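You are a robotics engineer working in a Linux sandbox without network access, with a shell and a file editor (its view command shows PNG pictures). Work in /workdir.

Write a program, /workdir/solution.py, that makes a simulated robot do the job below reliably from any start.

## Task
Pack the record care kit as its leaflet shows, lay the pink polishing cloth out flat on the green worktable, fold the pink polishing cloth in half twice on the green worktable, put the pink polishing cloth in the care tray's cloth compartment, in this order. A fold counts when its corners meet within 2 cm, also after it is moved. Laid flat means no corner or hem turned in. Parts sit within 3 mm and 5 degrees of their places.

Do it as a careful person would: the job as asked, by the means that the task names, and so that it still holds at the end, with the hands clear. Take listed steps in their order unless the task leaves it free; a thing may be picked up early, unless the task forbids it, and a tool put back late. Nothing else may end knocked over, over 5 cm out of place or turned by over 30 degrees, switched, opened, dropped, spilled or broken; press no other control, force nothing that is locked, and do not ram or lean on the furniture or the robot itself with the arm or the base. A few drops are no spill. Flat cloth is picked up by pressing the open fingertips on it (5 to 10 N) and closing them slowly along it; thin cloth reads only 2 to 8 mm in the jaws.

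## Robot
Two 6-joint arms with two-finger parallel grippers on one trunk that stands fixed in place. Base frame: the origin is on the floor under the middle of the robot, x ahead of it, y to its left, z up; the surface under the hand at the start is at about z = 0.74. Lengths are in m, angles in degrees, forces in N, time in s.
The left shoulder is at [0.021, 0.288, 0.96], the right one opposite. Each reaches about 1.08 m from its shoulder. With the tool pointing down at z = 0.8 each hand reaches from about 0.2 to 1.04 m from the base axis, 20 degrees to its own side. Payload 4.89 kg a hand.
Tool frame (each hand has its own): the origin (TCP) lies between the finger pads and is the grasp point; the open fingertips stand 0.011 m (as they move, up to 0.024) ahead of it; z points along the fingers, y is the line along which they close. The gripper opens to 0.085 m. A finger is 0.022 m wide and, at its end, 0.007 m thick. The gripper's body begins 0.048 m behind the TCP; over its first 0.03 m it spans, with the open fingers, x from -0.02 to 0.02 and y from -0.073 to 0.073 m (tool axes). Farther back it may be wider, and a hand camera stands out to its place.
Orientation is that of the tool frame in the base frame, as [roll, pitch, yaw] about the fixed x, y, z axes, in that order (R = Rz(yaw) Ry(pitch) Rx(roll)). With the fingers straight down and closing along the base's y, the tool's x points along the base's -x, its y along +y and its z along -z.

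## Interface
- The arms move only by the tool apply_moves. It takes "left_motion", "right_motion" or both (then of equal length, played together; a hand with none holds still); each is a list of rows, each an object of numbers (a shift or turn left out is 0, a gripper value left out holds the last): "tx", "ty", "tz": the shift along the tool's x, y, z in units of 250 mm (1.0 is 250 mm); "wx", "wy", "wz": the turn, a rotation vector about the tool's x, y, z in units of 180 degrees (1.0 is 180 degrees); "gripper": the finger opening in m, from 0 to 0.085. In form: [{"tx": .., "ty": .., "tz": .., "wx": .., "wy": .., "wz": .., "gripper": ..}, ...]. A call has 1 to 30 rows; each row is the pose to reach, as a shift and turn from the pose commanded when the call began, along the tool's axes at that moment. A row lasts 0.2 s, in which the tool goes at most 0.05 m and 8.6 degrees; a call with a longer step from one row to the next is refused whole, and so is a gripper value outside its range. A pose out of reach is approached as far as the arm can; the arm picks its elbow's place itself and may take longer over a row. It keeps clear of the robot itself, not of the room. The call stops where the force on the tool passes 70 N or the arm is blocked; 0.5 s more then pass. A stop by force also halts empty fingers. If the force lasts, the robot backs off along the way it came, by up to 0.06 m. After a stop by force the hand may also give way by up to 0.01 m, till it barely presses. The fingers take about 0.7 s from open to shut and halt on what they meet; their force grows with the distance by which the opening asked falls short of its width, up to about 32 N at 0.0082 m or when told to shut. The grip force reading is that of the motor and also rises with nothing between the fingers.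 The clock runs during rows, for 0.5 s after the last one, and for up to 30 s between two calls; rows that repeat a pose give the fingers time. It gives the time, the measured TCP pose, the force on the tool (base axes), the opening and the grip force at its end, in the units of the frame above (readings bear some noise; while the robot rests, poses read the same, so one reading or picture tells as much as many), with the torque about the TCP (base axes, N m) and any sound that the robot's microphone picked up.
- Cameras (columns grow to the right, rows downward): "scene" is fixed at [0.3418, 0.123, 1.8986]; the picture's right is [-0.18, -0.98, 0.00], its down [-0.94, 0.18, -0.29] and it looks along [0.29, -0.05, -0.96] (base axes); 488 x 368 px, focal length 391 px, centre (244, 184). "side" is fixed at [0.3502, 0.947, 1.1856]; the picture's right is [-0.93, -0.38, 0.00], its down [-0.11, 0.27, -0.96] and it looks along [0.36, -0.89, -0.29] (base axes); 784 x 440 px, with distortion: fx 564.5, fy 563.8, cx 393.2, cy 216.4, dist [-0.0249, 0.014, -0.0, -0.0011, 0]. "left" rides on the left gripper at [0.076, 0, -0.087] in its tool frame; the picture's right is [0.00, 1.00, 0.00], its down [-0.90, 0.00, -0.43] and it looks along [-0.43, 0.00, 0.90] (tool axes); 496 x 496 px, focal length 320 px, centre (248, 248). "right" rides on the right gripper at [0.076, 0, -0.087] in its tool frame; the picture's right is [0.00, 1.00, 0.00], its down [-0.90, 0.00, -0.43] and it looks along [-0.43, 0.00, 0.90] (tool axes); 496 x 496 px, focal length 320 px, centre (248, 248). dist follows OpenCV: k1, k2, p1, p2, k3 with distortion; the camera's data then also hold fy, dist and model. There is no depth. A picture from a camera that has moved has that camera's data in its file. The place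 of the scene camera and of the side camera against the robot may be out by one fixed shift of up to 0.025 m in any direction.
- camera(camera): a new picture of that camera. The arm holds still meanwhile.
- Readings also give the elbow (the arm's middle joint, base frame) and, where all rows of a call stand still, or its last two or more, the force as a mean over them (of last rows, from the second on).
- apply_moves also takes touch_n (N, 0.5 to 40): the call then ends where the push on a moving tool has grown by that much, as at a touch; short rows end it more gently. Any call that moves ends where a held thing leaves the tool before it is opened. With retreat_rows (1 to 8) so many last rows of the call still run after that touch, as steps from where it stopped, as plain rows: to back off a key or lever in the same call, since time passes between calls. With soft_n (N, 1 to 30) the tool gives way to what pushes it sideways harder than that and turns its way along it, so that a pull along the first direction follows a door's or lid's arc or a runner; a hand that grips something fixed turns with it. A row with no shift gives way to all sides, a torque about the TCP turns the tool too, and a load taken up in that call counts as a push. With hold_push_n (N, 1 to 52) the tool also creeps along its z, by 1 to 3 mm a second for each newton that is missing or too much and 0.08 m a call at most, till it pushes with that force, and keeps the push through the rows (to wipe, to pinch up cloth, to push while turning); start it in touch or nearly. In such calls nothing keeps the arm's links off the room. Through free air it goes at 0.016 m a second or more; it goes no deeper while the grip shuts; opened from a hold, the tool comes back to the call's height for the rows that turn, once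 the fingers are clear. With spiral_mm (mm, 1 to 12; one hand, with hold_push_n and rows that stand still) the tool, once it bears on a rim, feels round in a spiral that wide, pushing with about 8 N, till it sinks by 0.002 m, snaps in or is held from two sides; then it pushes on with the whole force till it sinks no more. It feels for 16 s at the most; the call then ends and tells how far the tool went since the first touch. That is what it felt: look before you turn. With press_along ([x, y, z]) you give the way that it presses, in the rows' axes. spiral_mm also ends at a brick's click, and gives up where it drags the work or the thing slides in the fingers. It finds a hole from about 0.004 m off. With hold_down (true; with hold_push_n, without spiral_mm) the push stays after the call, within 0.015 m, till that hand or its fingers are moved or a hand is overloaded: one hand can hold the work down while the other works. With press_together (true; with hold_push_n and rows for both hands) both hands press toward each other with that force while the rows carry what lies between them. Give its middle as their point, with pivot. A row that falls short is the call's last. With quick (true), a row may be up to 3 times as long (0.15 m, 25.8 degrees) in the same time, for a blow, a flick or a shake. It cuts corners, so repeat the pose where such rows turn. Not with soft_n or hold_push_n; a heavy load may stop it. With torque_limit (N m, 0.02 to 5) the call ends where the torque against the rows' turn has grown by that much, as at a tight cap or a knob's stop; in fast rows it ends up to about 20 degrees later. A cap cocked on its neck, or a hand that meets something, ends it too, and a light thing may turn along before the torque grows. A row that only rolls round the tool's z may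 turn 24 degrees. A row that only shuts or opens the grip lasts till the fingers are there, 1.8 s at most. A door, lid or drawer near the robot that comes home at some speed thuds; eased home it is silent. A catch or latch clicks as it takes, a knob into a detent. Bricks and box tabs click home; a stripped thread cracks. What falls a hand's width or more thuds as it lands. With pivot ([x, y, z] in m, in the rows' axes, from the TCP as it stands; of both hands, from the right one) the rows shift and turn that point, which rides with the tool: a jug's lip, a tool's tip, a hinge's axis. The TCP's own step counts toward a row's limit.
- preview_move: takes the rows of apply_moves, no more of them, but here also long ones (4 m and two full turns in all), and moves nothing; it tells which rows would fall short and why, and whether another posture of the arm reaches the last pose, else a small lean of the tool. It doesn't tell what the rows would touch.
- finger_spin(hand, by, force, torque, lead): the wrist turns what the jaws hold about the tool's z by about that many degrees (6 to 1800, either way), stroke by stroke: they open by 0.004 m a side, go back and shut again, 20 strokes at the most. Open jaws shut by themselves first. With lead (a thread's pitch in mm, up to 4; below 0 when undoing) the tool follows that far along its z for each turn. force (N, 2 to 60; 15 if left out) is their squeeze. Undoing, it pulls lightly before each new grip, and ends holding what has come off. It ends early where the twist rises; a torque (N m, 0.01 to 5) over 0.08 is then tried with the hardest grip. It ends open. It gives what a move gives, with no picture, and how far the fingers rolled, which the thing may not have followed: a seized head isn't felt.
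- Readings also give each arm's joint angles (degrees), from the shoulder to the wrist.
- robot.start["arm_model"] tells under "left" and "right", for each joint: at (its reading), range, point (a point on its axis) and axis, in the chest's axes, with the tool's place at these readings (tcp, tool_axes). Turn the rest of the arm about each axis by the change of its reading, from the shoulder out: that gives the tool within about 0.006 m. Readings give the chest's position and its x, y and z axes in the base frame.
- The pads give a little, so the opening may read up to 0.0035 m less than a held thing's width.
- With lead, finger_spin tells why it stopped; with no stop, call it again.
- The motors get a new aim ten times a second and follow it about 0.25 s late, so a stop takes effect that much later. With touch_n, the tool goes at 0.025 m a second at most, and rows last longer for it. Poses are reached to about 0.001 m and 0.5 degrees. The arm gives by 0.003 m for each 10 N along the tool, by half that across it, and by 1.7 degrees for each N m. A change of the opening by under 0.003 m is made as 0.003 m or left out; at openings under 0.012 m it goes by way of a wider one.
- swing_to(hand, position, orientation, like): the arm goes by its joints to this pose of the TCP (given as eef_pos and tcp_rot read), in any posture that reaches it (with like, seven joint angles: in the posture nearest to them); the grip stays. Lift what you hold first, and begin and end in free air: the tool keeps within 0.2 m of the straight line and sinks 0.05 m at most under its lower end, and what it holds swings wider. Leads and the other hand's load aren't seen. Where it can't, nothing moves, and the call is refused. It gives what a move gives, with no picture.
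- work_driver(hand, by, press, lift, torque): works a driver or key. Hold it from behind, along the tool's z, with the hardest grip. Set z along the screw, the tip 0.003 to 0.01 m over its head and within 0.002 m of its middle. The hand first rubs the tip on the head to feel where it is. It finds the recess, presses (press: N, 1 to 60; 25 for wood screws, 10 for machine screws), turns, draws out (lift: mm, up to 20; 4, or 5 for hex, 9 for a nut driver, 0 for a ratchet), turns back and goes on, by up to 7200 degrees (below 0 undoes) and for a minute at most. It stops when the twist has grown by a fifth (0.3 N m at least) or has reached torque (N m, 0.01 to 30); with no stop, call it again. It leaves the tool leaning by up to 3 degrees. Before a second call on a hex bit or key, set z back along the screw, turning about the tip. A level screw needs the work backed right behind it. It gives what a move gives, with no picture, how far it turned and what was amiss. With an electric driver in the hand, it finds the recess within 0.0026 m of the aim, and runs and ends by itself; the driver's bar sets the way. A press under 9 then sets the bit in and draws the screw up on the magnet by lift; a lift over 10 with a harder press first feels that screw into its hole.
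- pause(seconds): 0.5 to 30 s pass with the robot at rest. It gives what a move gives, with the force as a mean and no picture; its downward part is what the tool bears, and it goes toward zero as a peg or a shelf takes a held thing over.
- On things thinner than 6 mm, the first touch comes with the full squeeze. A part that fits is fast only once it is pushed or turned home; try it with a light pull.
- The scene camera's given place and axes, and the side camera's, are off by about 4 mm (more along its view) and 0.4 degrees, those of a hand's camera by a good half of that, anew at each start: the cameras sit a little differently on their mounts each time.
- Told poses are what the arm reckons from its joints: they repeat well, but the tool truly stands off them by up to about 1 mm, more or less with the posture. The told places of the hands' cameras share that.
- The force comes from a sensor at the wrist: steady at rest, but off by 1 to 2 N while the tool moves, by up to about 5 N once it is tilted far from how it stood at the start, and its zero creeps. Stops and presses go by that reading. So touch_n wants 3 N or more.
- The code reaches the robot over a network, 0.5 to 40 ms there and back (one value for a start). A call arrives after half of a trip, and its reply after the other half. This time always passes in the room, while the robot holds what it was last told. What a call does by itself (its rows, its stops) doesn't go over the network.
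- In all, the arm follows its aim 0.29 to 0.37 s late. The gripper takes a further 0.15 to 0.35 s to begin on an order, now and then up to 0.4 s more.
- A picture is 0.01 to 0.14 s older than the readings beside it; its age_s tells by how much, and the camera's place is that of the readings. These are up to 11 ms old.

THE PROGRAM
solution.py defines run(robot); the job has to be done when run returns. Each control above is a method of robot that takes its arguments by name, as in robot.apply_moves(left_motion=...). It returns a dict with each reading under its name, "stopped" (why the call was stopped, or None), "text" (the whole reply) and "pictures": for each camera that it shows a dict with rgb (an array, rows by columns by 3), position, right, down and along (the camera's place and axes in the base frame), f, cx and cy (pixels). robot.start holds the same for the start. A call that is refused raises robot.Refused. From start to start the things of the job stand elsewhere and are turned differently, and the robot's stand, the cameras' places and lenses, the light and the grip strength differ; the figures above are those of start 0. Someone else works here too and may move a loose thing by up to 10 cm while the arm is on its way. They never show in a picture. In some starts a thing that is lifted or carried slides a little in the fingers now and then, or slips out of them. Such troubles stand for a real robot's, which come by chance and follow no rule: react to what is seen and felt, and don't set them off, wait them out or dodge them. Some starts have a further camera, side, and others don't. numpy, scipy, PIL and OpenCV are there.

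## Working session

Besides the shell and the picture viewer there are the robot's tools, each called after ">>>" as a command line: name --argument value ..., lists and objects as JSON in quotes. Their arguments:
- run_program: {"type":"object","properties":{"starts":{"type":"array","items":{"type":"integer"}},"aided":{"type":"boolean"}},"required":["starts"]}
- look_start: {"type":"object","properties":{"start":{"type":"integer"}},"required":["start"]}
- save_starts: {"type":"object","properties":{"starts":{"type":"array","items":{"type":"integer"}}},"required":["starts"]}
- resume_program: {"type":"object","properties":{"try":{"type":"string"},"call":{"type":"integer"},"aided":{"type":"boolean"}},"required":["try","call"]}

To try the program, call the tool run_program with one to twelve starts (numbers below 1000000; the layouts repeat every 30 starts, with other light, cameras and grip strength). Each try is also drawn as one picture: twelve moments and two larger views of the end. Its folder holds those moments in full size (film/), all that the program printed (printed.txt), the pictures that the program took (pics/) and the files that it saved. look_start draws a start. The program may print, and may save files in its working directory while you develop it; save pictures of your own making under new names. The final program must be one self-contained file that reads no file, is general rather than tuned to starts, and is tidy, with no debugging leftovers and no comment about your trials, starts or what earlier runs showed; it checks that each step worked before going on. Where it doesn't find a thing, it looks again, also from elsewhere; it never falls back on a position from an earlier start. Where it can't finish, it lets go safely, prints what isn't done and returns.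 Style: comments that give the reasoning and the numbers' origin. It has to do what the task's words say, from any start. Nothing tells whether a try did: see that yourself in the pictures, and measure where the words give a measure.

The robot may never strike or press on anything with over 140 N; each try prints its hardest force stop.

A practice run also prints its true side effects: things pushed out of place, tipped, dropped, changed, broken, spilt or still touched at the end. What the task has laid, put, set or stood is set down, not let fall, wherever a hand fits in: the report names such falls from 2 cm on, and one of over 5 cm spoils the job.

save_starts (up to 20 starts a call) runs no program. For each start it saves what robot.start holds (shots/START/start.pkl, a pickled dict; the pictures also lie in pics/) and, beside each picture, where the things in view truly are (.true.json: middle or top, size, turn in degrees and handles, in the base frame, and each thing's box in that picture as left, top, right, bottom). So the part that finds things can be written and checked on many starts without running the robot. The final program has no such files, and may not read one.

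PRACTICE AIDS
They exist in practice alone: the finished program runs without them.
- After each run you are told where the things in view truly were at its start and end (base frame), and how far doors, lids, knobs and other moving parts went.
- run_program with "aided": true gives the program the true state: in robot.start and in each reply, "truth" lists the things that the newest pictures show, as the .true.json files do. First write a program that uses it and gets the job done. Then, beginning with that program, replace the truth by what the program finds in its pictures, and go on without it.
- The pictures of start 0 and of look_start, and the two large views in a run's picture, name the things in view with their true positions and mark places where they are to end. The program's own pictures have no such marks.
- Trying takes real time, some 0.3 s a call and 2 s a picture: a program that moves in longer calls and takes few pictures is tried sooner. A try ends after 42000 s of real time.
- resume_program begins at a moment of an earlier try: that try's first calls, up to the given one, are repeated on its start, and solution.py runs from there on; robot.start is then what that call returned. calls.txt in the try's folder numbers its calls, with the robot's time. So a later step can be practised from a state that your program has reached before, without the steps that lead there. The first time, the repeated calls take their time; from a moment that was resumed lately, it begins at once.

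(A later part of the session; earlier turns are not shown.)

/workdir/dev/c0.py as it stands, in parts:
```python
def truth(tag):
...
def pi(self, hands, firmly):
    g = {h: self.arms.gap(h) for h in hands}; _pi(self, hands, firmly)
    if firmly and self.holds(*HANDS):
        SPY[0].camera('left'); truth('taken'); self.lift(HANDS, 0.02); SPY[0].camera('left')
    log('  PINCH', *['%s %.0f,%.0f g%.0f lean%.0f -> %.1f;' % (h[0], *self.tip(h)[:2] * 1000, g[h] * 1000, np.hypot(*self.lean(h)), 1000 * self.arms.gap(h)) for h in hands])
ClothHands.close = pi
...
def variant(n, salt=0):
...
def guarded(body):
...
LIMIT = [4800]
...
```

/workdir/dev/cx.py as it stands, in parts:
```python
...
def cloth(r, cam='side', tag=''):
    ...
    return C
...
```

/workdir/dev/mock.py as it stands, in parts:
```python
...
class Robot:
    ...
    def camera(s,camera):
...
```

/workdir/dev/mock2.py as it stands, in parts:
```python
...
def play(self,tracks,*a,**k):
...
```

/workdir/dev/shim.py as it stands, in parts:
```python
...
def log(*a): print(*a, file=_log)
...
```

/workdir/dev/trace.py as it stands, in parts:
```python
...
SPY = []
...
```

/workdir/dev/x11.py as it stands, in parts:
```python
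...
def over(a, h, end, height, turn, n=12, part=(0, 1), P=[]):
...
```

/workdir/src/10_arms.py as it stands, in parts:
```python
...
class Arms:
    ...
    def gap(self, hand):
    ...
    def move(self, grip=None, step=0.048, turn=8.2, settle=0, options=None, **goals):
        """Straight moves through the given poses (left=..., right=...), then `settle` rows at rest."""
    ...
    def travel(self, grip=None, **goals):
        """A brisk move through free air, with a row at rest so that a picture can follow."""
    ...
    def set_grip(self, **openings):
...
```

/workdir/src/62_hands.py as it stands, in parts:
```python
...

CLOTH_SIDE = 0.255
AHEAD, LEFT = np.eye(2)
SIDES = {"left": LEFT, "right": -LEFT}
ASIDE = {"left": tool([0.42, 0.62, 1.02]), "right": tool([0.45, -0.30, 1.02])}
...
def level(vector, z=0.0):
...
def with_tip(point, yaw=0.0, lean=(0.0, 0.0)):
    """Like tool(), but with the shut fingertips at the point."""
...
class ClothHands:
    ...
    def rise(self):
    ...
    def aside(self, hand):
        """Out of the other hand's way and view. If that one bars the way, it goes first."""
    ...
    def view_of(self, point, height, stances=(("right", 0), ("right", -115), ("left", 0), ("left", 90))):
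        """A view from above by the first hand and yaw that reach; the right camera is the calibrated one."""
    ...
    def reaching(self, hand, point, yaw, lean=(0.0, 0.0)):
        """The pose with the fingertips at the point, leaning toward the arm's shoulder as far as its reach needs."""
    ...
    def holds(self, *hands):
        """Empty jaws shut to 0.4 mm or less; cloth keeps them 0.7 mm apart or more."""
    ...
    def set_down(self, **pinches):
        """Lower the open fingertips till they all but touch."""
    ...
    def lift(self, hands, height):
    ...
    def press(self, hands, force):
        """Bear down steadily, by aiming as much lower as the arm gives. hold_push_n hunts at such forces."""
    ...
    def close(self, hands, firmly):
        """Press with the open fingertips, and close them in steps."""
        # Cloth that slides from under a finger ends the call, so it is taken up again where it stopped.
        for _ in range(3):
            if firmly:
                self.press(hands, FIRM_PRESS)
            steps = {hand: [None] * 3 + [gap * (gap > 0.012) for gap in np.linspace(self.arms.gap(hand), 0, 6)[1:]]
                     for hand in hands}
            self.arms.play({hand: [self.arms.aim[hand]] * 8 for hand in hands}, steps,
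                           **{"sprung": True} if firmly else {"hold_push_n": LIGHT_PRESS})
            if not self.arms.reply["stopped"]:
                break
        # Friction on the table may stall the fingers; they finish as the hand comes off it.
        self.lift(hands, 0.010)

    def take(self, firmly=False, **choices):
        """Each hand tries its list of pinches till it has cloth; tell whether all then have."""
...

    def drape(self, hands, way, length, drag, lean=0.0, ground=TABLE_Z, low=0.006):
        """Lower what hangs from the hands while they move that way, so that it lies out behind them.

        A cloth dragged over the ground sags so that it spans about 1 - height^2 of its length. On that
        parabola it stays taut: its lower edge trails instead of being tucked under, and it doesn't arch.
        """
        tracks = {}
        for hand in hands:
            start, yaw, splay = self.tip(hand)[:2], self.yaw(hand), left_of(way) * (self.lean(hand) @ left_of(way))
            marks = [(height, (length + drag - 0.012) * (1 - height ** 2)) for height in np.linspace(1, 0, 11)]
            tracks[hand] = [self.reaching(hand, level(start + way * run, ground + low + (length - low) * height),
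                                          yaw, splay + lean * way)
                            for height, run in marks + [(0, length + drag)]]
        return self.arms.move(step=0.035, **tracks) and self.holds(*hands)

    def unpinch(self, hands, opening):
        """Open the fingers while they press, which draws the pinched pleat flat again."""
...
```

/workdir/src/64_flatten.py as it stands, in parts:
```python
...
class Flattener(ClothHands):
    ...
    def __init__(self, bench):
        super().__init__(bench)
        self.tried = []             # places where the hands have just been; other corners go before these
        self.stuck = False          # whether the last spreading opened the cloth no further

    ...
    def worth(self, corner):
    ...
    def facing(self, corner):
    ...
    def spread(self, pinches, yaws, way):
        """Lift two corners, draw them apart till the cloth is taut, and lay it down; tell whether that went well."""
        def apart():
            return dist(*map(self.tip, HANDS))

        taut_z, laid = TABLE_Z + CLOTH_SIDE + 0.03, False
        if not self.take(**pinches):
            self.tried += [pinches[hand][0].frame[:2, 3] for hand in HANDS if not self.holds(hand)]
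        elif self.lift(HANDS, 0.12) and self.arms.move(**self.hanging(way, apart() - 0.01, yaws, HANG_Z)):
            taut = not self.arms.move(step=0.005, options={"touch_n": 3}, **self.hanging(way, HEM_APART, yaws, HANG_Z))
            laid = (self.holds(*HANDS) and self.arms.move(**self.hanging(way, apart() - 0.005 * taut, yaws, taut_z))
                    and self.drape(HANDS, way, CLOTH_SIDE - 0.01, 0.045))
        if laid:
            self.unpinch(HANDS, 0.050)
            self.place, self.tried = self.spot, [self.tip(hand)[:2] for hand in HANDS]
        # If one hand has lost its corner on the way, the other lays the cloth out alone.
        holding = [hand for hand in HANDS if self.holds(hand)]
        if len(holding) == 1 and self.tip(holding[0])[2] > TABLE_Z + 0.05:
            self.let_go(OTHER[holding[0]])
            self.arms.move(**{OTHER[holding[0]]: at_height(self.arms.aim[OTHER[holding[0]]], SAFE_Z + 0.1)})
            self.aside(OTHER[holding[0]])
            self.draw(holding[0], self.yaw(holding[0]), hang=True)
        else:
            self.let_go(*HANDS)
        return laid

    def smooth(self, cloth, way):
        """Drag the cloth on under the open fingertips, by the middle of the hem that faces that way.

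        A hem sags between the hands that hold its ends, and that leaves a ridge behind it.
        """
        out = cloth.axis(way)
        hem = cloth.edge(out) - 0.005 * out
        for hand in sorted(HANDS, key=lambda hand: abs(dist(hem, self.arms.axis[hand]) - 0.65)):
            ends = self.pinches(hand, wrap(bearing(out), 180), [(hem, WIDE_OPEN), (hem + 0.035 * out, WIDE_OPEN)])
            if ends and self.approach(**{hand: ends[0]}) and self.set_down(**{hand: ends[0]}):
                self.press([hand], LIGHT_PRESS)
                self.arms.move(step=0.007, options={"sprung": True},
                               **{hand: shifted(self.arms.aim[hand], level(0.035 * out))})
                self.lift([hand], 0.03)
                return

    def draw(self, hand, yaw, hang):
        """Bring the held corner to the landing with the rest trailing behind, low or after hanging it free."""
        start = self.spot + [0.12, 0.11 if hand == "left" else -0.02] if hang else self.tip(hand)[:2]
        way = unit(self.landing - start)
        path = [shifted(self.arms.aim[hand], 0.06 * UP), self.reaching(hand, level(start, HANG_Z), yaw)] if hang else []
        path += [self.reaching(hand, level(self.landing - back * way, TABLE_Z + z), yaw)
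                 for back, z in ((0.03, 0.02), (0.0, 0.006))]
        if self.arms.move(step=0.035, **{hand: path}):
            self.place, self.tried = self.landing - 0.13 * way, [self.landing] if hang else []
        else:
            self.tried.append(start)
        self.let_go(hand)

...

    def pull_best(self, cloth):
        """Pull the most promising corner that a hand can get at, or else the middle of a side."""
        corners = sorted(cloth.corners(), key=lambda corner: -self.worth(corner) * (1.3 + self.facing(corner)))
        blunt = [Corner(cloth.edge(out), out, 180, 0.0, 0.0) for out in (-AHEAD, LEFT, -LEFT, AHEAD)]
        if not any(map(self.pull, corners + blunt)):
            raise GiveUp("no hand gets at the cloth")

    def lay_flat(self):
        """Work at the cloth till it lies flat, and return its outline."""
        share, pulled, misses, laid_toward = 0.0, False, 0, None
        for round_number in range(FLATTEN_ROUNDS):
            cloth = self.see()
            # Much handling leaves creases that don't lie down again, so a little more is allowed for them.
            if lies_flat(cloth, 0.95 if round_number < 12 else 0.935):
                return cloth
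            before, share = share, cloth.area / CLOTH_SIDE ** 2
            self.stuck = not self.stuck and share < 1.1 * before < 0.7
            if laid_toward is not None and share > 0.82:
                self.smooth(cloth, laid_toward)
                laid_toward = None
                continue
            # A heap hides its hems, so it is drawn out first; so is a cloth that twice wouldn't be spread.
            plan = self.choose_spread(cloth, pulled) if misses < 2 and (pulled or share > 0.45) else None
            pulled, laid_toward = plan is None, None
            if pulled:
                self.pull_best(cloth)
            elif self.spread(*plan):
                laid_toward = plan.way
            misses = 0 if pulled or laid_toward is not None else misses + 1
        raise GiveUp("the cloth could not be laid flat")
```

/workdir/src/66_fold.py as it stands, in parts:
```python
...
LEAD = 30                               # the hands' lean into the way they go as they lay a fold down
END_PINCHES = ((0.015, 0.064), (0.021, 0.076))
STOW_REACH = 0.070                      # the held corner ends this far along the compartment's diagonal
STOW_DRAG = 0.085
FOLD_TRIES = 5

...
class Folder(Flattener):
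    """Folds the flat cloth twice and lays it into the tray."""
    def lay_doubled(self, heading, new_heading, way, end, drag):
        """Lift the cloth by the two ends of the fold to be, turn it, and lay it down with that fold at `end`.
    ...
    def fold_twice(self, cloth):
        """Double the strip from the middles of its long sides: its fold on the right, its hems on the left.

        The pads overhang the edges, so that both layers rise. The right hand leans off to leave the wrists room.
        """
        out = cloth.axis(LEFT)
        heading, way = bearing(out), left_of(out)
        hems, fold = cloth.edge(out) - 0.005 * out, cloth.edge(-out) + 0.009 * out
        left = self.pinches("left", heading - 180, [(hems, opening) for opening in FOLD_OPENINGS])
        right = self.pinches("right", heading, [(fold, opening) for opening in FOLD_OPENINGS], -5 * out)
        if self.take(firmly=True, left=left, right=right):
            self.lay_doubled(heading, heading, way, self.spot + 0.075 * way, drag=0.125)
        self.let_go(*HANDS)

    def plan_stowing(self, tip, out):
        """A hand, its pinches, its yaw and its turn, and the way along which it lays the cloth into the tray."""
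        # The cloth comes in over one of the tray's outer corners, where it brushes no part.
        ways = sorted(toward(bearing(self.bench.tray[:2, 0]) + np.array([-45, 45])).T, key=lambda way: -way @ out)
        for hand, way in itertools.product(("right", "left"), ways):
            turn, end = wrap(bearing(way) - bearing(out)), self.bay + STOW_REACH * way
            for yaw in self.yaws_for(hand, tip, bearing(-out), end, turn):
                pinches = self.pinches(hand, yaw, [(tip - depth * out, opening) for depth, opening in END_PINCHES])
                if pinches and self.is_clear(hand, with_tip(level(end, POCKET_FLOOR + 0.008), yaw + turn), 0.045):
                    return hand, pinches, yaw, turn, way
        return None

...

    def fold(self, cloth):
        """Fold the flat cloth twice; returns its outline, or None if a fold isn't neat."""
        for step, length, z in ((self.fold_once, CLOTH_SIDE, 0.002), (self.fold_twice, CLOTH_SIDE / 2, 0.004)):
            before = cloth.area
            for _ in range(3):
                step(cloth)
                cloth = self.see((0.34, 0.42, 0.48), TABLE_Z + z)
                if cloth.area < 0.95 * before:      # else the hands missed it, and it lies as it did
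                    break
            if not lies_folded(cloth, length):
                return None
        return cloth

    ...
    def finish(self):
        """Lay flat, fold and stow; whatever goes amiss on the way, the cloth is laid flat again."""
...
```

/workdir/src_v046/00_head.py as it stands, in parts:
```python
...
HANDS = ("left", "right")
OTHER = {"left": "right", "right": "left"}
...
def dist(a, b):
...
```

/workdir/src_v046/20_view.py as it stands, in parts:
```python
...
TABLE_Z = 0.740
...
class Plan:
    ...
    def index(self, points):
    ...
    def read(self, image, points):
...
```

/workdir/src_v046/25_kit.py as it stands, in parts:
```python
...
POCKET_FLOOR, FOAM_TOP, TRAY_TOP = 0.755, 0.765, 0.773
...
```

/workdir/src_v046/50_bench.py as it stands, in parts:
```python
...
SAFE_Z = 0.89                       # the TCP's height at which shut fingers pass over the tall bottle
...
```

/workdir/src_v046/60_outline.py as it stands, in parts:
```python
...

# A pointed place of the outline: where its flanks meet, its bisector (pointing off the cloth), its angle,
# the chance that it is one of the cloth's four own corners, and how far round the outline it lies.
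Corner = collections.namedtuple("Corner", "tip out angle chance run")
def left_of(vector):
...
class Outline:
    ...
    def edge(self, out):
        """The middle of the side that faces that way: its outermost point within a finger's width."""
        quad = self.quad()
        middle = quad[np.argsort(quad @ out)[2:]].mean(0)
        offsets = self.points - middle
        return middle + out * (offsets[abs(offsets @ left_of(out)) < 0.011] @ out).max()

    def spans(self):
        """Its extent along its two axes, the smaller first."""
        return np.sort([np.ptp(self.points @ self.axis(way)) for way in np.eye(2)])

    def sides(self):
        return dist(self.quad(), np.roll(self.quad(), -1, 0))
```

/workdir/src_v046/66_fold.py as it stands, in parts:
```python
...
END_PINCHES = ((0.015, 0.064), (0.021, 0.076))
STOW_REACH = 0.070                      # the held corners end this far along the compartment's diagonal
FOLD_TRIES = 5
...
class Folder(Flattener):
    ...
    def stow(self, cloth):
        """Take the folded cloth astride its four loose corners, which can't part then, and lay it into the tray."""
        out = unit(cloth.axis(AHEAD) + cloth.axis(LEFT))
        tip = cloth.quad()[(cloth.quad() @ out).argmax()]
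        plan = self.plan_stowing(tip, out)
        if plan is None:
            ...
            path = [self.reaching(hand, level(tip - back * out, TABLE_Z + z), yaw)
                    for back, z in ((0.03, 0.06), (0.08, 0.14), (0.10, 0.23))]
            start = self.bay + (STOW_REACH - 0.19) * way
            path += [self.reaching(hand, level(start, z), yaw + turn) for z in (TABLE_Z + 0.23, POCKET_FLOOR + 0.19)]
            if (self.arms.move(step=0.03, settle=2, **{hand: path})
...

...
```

```bash
cd /workdir; cp -r src src_v049; python - <<'E'
import re
def sub(f,a,b):
    s=open(f).read(); assert s.count(a)==1,(f,a,s.count(a)); open(f,'w').write(s.replace(a,b))
f='src/60_outline.py'
sub(f,'''        """The middle of the side that faces that way: its outermost point within a finger's width."""
        quad = self.quad()
        middle = quad[np.argsort(quad @ out)[2:]].mean(0)
        offsets = self.points - middle
        return middle + out * (offsets[abs(offsets @ left_of(out)) < 0.011] @ out).max()
''','''        """The middle of the side that faces that way: its outermost point within a finger's width.

        A rolled corner or a ripple shortens the side at one end, so the middle is taken from the nearest
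        chord behind it that has the cloth's full length.
        """
        outward, along = self.points @ out, self.points @ left_of(out)
        chords = {depth: along[abs(outward.max() - outward - depth) < 0.003] for depth in np.arange(0.02, 0.11, 0.01)}
        depth = min((depth for depth in chords if len(chords[depth])),
                    key=lambda depth: abs(np.ptp(chords[depth]) - CLOTH_SIDE) + 0.03 * depth)
        middle = (chords[depth].min() + chords[depth].max()) / 2
        return middle * left_of(out) + out * outward[abs(along - middle) < 0.011].max()

    def prong(self, near):
        """What sticks out farthest across a heap's length, on the side that is nearer to that point."""
        middle = self.points.mean(0)
        across = np.linalg.svd(self.points - middle, full_matrices=False)[2][1]
        across *= np.sign(across @ (near - middle))
        tip = self.points[(self.points @ across).argmax()]
        return min(self.corners() + [None], key=lambda corner: dist(corner.tip, tip) if corner else 0.02) \\
            or Corner(tip, across, 180, 0.0, 0.0)
''')
sub(f,'''# A pointed place of the outline''','''CLOTH_SIDE = 0.255

# A pointed place of the outline''')
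f='src/62_hands.py'
sub(f,'CLOTH_SIDE = 0.255\n','')
sub(f,'''        # Friction on the table may stall the fingers; they finish as the hand comes off it.
        self.lift(hands, 0.010)
''','''        # Friction on the table stalls the fingers. The push is eased, so that they clamp before the cloth is lifted.
        if firmly:
            self.press(hands, 3.0)
            self.arms.play({hand: [self.arms.aim[hand]] * 3 for hand in hands}, dict.fromkeys(hands, 0.0), sprung=True)
        self.lift(hands, 0.010)
''')
sub(f,'''    def drape(self, hands, way, length, drag, lean=0.0, ground=TABLE_Z, low=0.006):''','''    def drape(self, hands, way, length, drag, lean=0.0, ground=TABLE_Z, low=0.006, briskly=False):''')
sub(f,'''and it doesn't arch.
        """
        tracks = {}
''','''and it doesn't arch.
        Moved briskly, it also swings back before it lands, so that no corner points forward and is run over.
        """
        heights = (0.8, 0.6, 0.4, 0.3, 0.2, 0.1, 0.0) if briskly else np.linspace(1, 0, 11)
        pace = {"step": 0.13, "turn": 20.0, "settle": 1, "options": {"quick": True}} if briskly else {"step": 0.035}
        tracks = {}
''')
sub(f,'for height in np.linspace(1, 0, 11)]','for height in heights]')
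sub(f,'return self.arms.move(step=0.035, **tracks) and self.holds(*hands)','return self.arms.move(**pace, **tracks) and self.holds(*hands)')
f='src/64_flatten.py'
sub(f,'''                    and self.drape(HANDS, way, CLOTH_SIDE - 0.01, 0.045))''','''                    and self.drape(HANDS, way, taut_z - TABLE_Z, 0.010, briskly=True))''')
sub(f,'self.landing - 0.13 * way, [self.landing] if hang else []','self.landing - 0.13 * way, [self.landing]')
sub(f,'''    def pull_best(self, cloth):
        """Pull the most promising corner that a hand can get at, or else the middle of a side."""
        corners = sorted(cloth.corners(), key=lambda corner: -self.worth(corner) * (1.3 + self.facing(corner)))
''','''    def pull_best(self, cloth, untouched):
        """Pull the most promising corner that a hand can get at, or else the middle of a side.

        A cloth that was let fall lies in pleats along the heap's length; drawn across them, it opens most.
        """
        corners = sorted(cloth.corners(), key=lambda corner: -self.worth(corner) * (1.3 + self.facing(corner)))
        corners = [cloth.prong(self.landing)] * untouched + corners
''')
sub(f,'''            if laid_toward is not None and share > 0.82:
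                self.smooth(cloth, laid_toward)
                laid_toward = None
                continue
''','''            if laid_toward is not None and share > 0.82:
                self.smooth(cloth, laid_toward)
                laid_toward = None
                continue
''')
sub(f,'self.pull_best(cloth)','self.pull_best(cloth, untouched=self.pulls == 0)\n                self.pulls += 1')
sub(f,'''        self.stuck = False ''','''        self.pulls = 0
        self.stuck = False ''')
f='src/66_fold.py'
s=open(f).read(); o=open('src_v046/66_fold.py').read()
a=s.index('    def plan_stowing'); b=s.index('    def fold(self, cloth)')
s=s[:a]+o[o.index('    def plan_stowing'):o.index('    def fold(self, cloth)')]+s[b:]
open(f,'w').write(s)
sub(f,'STOW_DRAG = 0.085\n','')
sub(f,'the held corner ends this','the held corners end this')
sub(f,'END_PINCHES = ((0.015, 0.064), (0.021, 0.076))','BOTH_LAYERS = 0.0031                    # a pleat of one layer keeps the jaws up to 2.9 mm apart\nEND_PINCHES = ((0.021, 0.076), (0.026, 0.085))')
sub(f,'''            path += [self.reaching(hand, level(start, z), yaw + turn) for z in (TABLE_Z + 0.23, POCKET_FLOOR + 0.19)]''','''            # Hanging 0.165 m below the fingertips, the cloth has to pass the tall bottle.
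            path += [self.reaching(hand, level(start, z), yaw + turn) for z in (TABLE_Z + 0.29, POCKET_FLOOR + 0.19)]''')
sub(f,'(0.08, 0.14), (0.10, 0.23))]','(0.08, 0.14), (0.10, 0.23), (0.10, 0.29))]')
sub(f,'''        if self.take(firmly=True, left=left, right=right):
            self.lay_doubled(heading, heading''','''        if self.take(firmly=True, left=left, right=right):
            for pinch in left[1:] + left[:1]:
                if self.arms.gap("left") < BOTH_LAYERS:
                    self.lift(["left"], -0.007)
                    self.unpinch(["left"], pinch.opening)
                    if self.set_down(left=pinch):
                        self.close(["left"], firmly=True)
        if self.holds(*HANDS):
            self.lay_doubled(heading, heading''')
E
sed -n '/def lay_flat/,$p' src/64_flatten.py; cat dev/trace.py; sed -n 1,60p dev/mock2.py
```

```text
    def lay_flat(self):
        """Work at the cloth till it lies flat, and return its outline."""
        share, pulled, misses, laid_toward = 0.0, False, 0, None
        for round_number in range(FLATTEN_ROUNDS):
            cloth = self.see()
            # Much handling leaves creases that don't lie down again, so a little more is allowed for them.
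            if lies_flat(cloth, 0.95 if round_number < 12 else 0.935):
                return cloth
            before, share = share, cloth.area / CLOTH_SIDE ** 2
            self.stuck = not self.stuck and share < 1.1 * before < 0.7
            if laid_toward is not None and share > 0.82:
                self.smooth(cloth, laid_toward)
                laid_toward = None
                continue
            # A heap hides its hems, so it is drawn out first; so is a cloth that twice wouldn't be spread.
            plan = self.choose_spread(cloth, pulled) if misses < 2 and (pulled or share > 0.45) else None
            pulled, laid_toward = plan is None, None
            if pulled:
                self.pull_best(cloth, untouched=self.pulls == 0)
                self.pulls += 1
            elif self.spread(*plan):
                laid_toward = plan.way
            misses = 0 if pulled or laid_toward is not None else misses + 1
        raise GiveUp("the cloth could not be laid flat")



def _short(x):
    if isinstance(x, Part): return x.name
    if isinstance(x, np.ndarray): return ('T%s/%.0f' % (x[:3, 3].round(4), angle_between(x[:3, 2], UP))) if x.shape == (4, 4) else str(x.round(3)) if x.size < 9 else 'arr'
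    if isinstance(x, (tuple, list)): return '(' + ','.join(map(_short, x[:6])) + ')'
    if isinstance(x, dict): return '{' + ','.join(_short(k) for k in x) + '}'
    if isinstance(x, (float, np.floating)): return '%.4g' % x
    if isinstance(x, (bool, np.bool_, int, str, type(None), np.integer)): return str(x)
    return '.'
SPY = []
def trace(owner, *names, enter=False):
    for name in names:
        def wrap_(f, name=name):
            def g(*a, **k):
                args = ','.join(s for s in map(_short, a) if s != '.')
                if enter:
                    log('>', name, args)
                    if SPY: old, SPY[0].tag = SPY[0].tag, name + ':' + args[:24]
                r = f(*a, **k)
                if enter and SPY: SPY[0].tag = old
                log('<', name, args[:40] if enter else args[:120], '->', _short(r)); return r
            return g
        if owner is None: globals()[name] = wrap_(globals()[name])
        else: setattr(owner, name, wrap_(getattr(owner, name)))
TN = dict(zip([p.name for p in KIT], ['green bubble level', 'walnut record brush', 'purple stylus gel pot', 'black stylus scale', 'silver record weight', 'red stylus box', 'yellow stylus brush', 'orange cleaner bottle', 'blue cleaner bottle', 'brass spindle adapter']))
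def report_parts():
    t = TRUTH.get('record care tray')
    if not t: return
    T = pose([*t['centre'][:2], 0], spin(UP, t['yaw'])); bad = []
    for p in KIT:
        q = TRUTH.get(TN[p.name])
        if q and (dist(p.middle(T @ p.pocket), q['centre']) > 0.003 or q['tilt'] > 4): bad.append((p.name, q['centre'], q['tilt']))
    log('RESULT parts not seated:', bad)
"""Dry run of the cloth code on drawn pictures: python dev/mock2.py [start]"""
import sys,os,runpy,numpy as np,cv2
sys.path.insert(0,'/workdir/dev'); from mock import *
n=int(sys.argv[1]) if len(sys.argv)>1 else 0; r=Robot(n); T={t['name']:t for t in r.truth}; os.makedirs('/tmp/mock',exist_ok=True); os.chdir('/tmp/mock')
G=runpy.run_path('/workdir/solution.py'); G=G['run'].__globals__
tx,ty=T['green worktable']['top'][:2]; C=np.array(T['pink polishing cloth']['own_corners'])[:,:2]
d=G['unit'](C[2]-C[3]); l=G['left_of'](d); a=C[3]; b=C[2]
shape=[np.array([a,a+.07*d-.0*l-.05*l, (a+b)/2-.04*l, b-.05*d-.05*l, b, b-.05*d+.05*l,(a+b)/2+.16*l,a+.05*d+.07*l])]
def cam(s,camera):
    p=dict(s.start['pictures'].get(camera,s.start['pictures']['scene']))
    if camera in s.p:
        R=s.R[camera]; p.update(position=s.p[camera]+R@[.076,0,-.087],right=R[:,1],down=R@[-.903,0,-.43],along=R@[-.43,0,.903])
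        V=G['View'](p); im=np.zeros((496,496,3),'u1')+90
        P=V.on_plane(np.dstack(np.meshgrid(np.arange(496),np.arange(496))),.74)
        im[(P[...,0]>tx-.32)&(P[...,0]<tx+.27)&(abs(P[...,1]-ty)<.69)]=(117,136,114); im[(P[...,0]>tx-.29)&(P[...,0]<tx+.06)&(abs(P[...,1]-ty)<.2)]=(168,148,123)
        cv2.fillPoly(im,[V.project(np.insert(shape[0],2,.759 if shape[0][:,1].mean()<ty+.2 else .742,axis=1)).clip(-3000,3000).round().astype('i4')],(135,60,80)); p['rgb']=im
    return dict(pictures={camera:p},truth=s.truth,stopped=None,text='')
Robot.camera=cam
def ts(self): self.packed=list(G["KIT"]); self.tray=G['pose']([*T['record care tray']['centre'][:2],0],G['spin'](G['UP'],T['record care tray']['yaw']))
G['Bench'].take_stock=ts; G['Bench'].track_tray=lambda s,*a: True
sq=np.array([[-1,-1],[1,-1],[1,1],[-1,1.]])
def after(cls,name,f):
    g=getattr(cls,name)
    def h(self,*a,**k): x=g(self,*a,**k); shape[0]=f(self,*a); return x
    setattr(cls,name,h)
def pulled(s,c,*a):
    a=s.landing; d=G['unit'](C[2]-a); l=G['left_of'](d); b=a+.25*d
    return np.array([a,a+.05*d-.05*l,b-.05*d-.05*l,b,b-.05*d+.05*l,(a+b)/2+.16*l,a+.05*d+.05*l])
F=G['Folder']; R=lambda a:G['spin'](G['UP'],a)[:2,:2].T; W=[0]
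def wiped(s,*a): W[0]+=1; return s.spot+sq*([.118,.122] if W[0]<4 else .128)
after(F,'pull',pulled); after(F,'smooth',wiped); after(F,'spread',wiped); after(F,'fold_once',lambda s,*a:s.place+(sq*[.128,.064])@R(15)); after(F,'stow',lambda s,*a:s.place+sq*.064); after(F,'fold_twice',lambda s,*a:s.place+sq*.064@R(15))
ST=[]; pl=G['Arms'].play
def play(self,tracks,*a,**k):
    for h,t in tracks.items():
        m=max(self.stretch(h,f) for f in t); ST.append(round(m,3))
        if m>.99: G['log']('OVERSTRETCH',h,m)
    return pl(self,tracks,*a,**k)
G['Arms'].play=play
os.environ['NOPACK']='1'; G['run'](r); print(n,'sim time',round(r.t),'max stretch',max(ST))
```

```bash
cd /workdir; python - <<'E'
def sub(f,a,b):
    s=open(f).read(); assert s.count(a)==1,(f,a,s.count(a)); open(f,'w').write(s.replace(a,b))
f='src/64_flatten.py'
sub(f,'''            if laid_toward is not None and share > 0.82:
''','''            if pulled and share > 0.88:
                laid_toward = self.slack_way(cloth)
            if laid_toward is not None and share > 0.82:
''')
sub(f,'''                laid_toward = None
                continue''','''                pulled, laid_toward = False, None
                continue''')
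sub(f,'''    def smooth(self, cloth, way):''','''    def slack_way(self, cloth):
        """The direction, toward the spot, of that middle line which ripples have shortened more."""
        way = min(map(cloth.axis, (AHEAD, LEFT)), key=lambda out: (cloth.edge(out) - cloth.edge(-out)) @ out)
        return way if way @ (self.spot - cloth.middle) > 0 else -way

    def smooth(self, cloth, way):''')
f='dev/c0.py'
sub(f,'''    if firmly and self.holds(*HANDS):
        SPY[0].camera('left'); truth('taken'); self.lift(HANDS, 0.02); SPY[0].camera('left')
''','''    if firmly and self.holds(*HANDS):
        SPY[0].camera('left'); truth('taken')
''')
E
cat > dev/c3.py <<'E'
LIMIT[0] = 2500
def iron(self, hand, way, wipe):
    tip, yaw = self.bay + STOW_REACH * way, self.yaw(hand)
    at = lambda back, z: with_tip(level(tip - back * way, POCKET_FLOOR + z), yaw)
    first = 0.055 if wipe else 0.015
    self.arms.move(**{hand: at(first, 0.07)}); self.arms.set_grip(**{hand: 0.0})
    self.arms.move(step=0.015, settle=1, **{hand: at(first, 0.009)})
    if wipe: self.arms.move(step=0.008, settle=1, **{hand: at(0.0, 0.009)})
    self.arms.play({hand: [self.arms.aim[hand]] * 8}, hold_push_n=7.0)
    self.lift([hand], 0.05)
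_ps = Folder.plan_stowing; PLAN = [None]
def ps(self, *a): PLAN[0] = _ps(self, *a); return PLAN[0]
Folder.plan_stowing = ps
_st = Folder.stow
def st(self, cloth):
    _st(self, cloth)
    if PLAN[0] and dist(self.place, self.bay) < 0.001:
        self.view_of(self.bay, 0.30); truth('before')
        hand, _, yaw, turn, way = PLAN[0]
        self.rise(); self.aside(OTHER[hand]); self.arms.travel(**{hand: with_tip(level(self.bay, SAFE_Z), yaw + turn)})
        iron(self, hand, way, variant(2, 1))
Folder.stow = st
def body(r, f):
    global END_PINCHES
    END_PINCHES = (((0.021, 0.076), (0.026, 0.085)), ((0.026, 0.085), (0.021, 0.076)))[variant(2)]
    log('VAR', END_PINCHES[0], 'wipe', variant(2, 1))
    f.survey = lambda: None
    f.finish()
run = guarded(body)
E
dev/build.sh dev/c0.py dev/c3.py; for n in 0 12; do python dev/mock2.py $n; grep -E "CRASH|GIVEUP|DONE|OVERS|^> |Error|VAR" /tmp/mock/log.txt | cut -c1-80| tr '\n' ';'; done; grep -n "step=0.13\|quick" /tmp/mock/log.txt | sed -n 1,3p | cut -c1-200; grep -B1 -A3 "GRIP" /tmp/mock/log.txt | sed -n 1,6p | cut -c1-250
```

```text
0 sim time 250 max stretch 0.98
VAR (0.021, 0.076) wipe 0;> lay_flat ;> pull ([0.701 0.235],[-0.992 -0.126],90.61,0.8625,0);> draw left,33.3,False;> spread {left,right},{left,right},[1. 0.];> smooth [1. 0.];> spread {left,right},{left,right},[-1. -0.];> smooth [-1. -0.];> fold_once ;> fold_twice ;> put_away ;> stow ;DONE;12 sim time 253 max stretch 0.981
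VAR (0.021, 0.076) wipe 0;> lay_flat ;> pull ([0.474 0.373],[-1.    -0.017],90.69,0.864,0.556);> draw left,89.02,False;> spread {left,right},{left,right},[1. 0.];> smooth [1. 0.];> spread {left,right},{left,right},[-1. -0.];> smooth [-1. -0.];> fold_once ;> fold_twice ;> put_away ;> stow ;DONE;1: [1] apply 3 {'quick': True} real 0/0 t 1.1  ('r', [0.45, -0.3, 1.02], [-180.0, 0.0, -180.0], [0, 0, 0.0], 0.085) 
2: [2] apply 6 {'quick': True} real 0/0 t 2.8  ('l', [0.55, 0.1425, 1.0991], [180.0, -12.0, -90.0], [0, 0, 0.0], 0.085) 
4: [4] apply 4 {'quick': True} real 0/0 t 4.1  ('l', [0.7, 0.2924, 1.0991], [180.0, -12.0, -90.0], [0, 0, 0.0], 0.085) 
CLOTH hanging 546,527,3 581,445,1 633,349,1 474,373,1 open 0.3 top 64 d 89 109 161 170 x 198 129
  GRIP l:3/293 r:3/378 233 [1. 0.]
 [34] apply 9 {'quick': True} real 0/0 t 41.9  ('l', [0.6975, 0.3663, 0.77], [180.0, 0.0, 45.0], [0, 0, 0.0], 0.0016) ('r', [0.6975, 0.1334, 0.77], [-180.0, 0.0, -45.0], [0, 0, 0.0], 0.0016) 
< drape (left,right),[1. 0.],0.285,0.01 -> True
 [35] apply 7 {'hold_push_n': 4.0} real 0/0 t 43.8  ('l', [0.6975, 0.3663, 0.7668], [180.0, 0.0, 45.0], [0, 0, 0.0], 0.05) ('r', [0.6975, 0.1334, 0.7668], [-180.0, 0.0, -45.0], [0, 0, 0.0], 0.05) 
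--
```

```bash
cd /workdir; ls -t runs | head -3; tail -5 solution.py; python -c "import ast;ast.parse(open('solution.py').read());print('ok')"; diff <(cat $(ls src/*.py | grep -v 90_run) dev/shim.py dev/trace.py dev/c0.py dev/c3.py) solution.py && echo same
```

```text
052_start38
051_start38
050_start38
    END_PINCHES = (((0.021, 0.076), (0.026, 0.085)), ((0.026, 0.085), (0.021, 0.076)))[variant(2)]
    log('VAR', END_PINCHES[0], 'wipe', variant(2, 1))
    f.survey = lambda: None
    f.finish()
run = guarded(body)
ok
same
```

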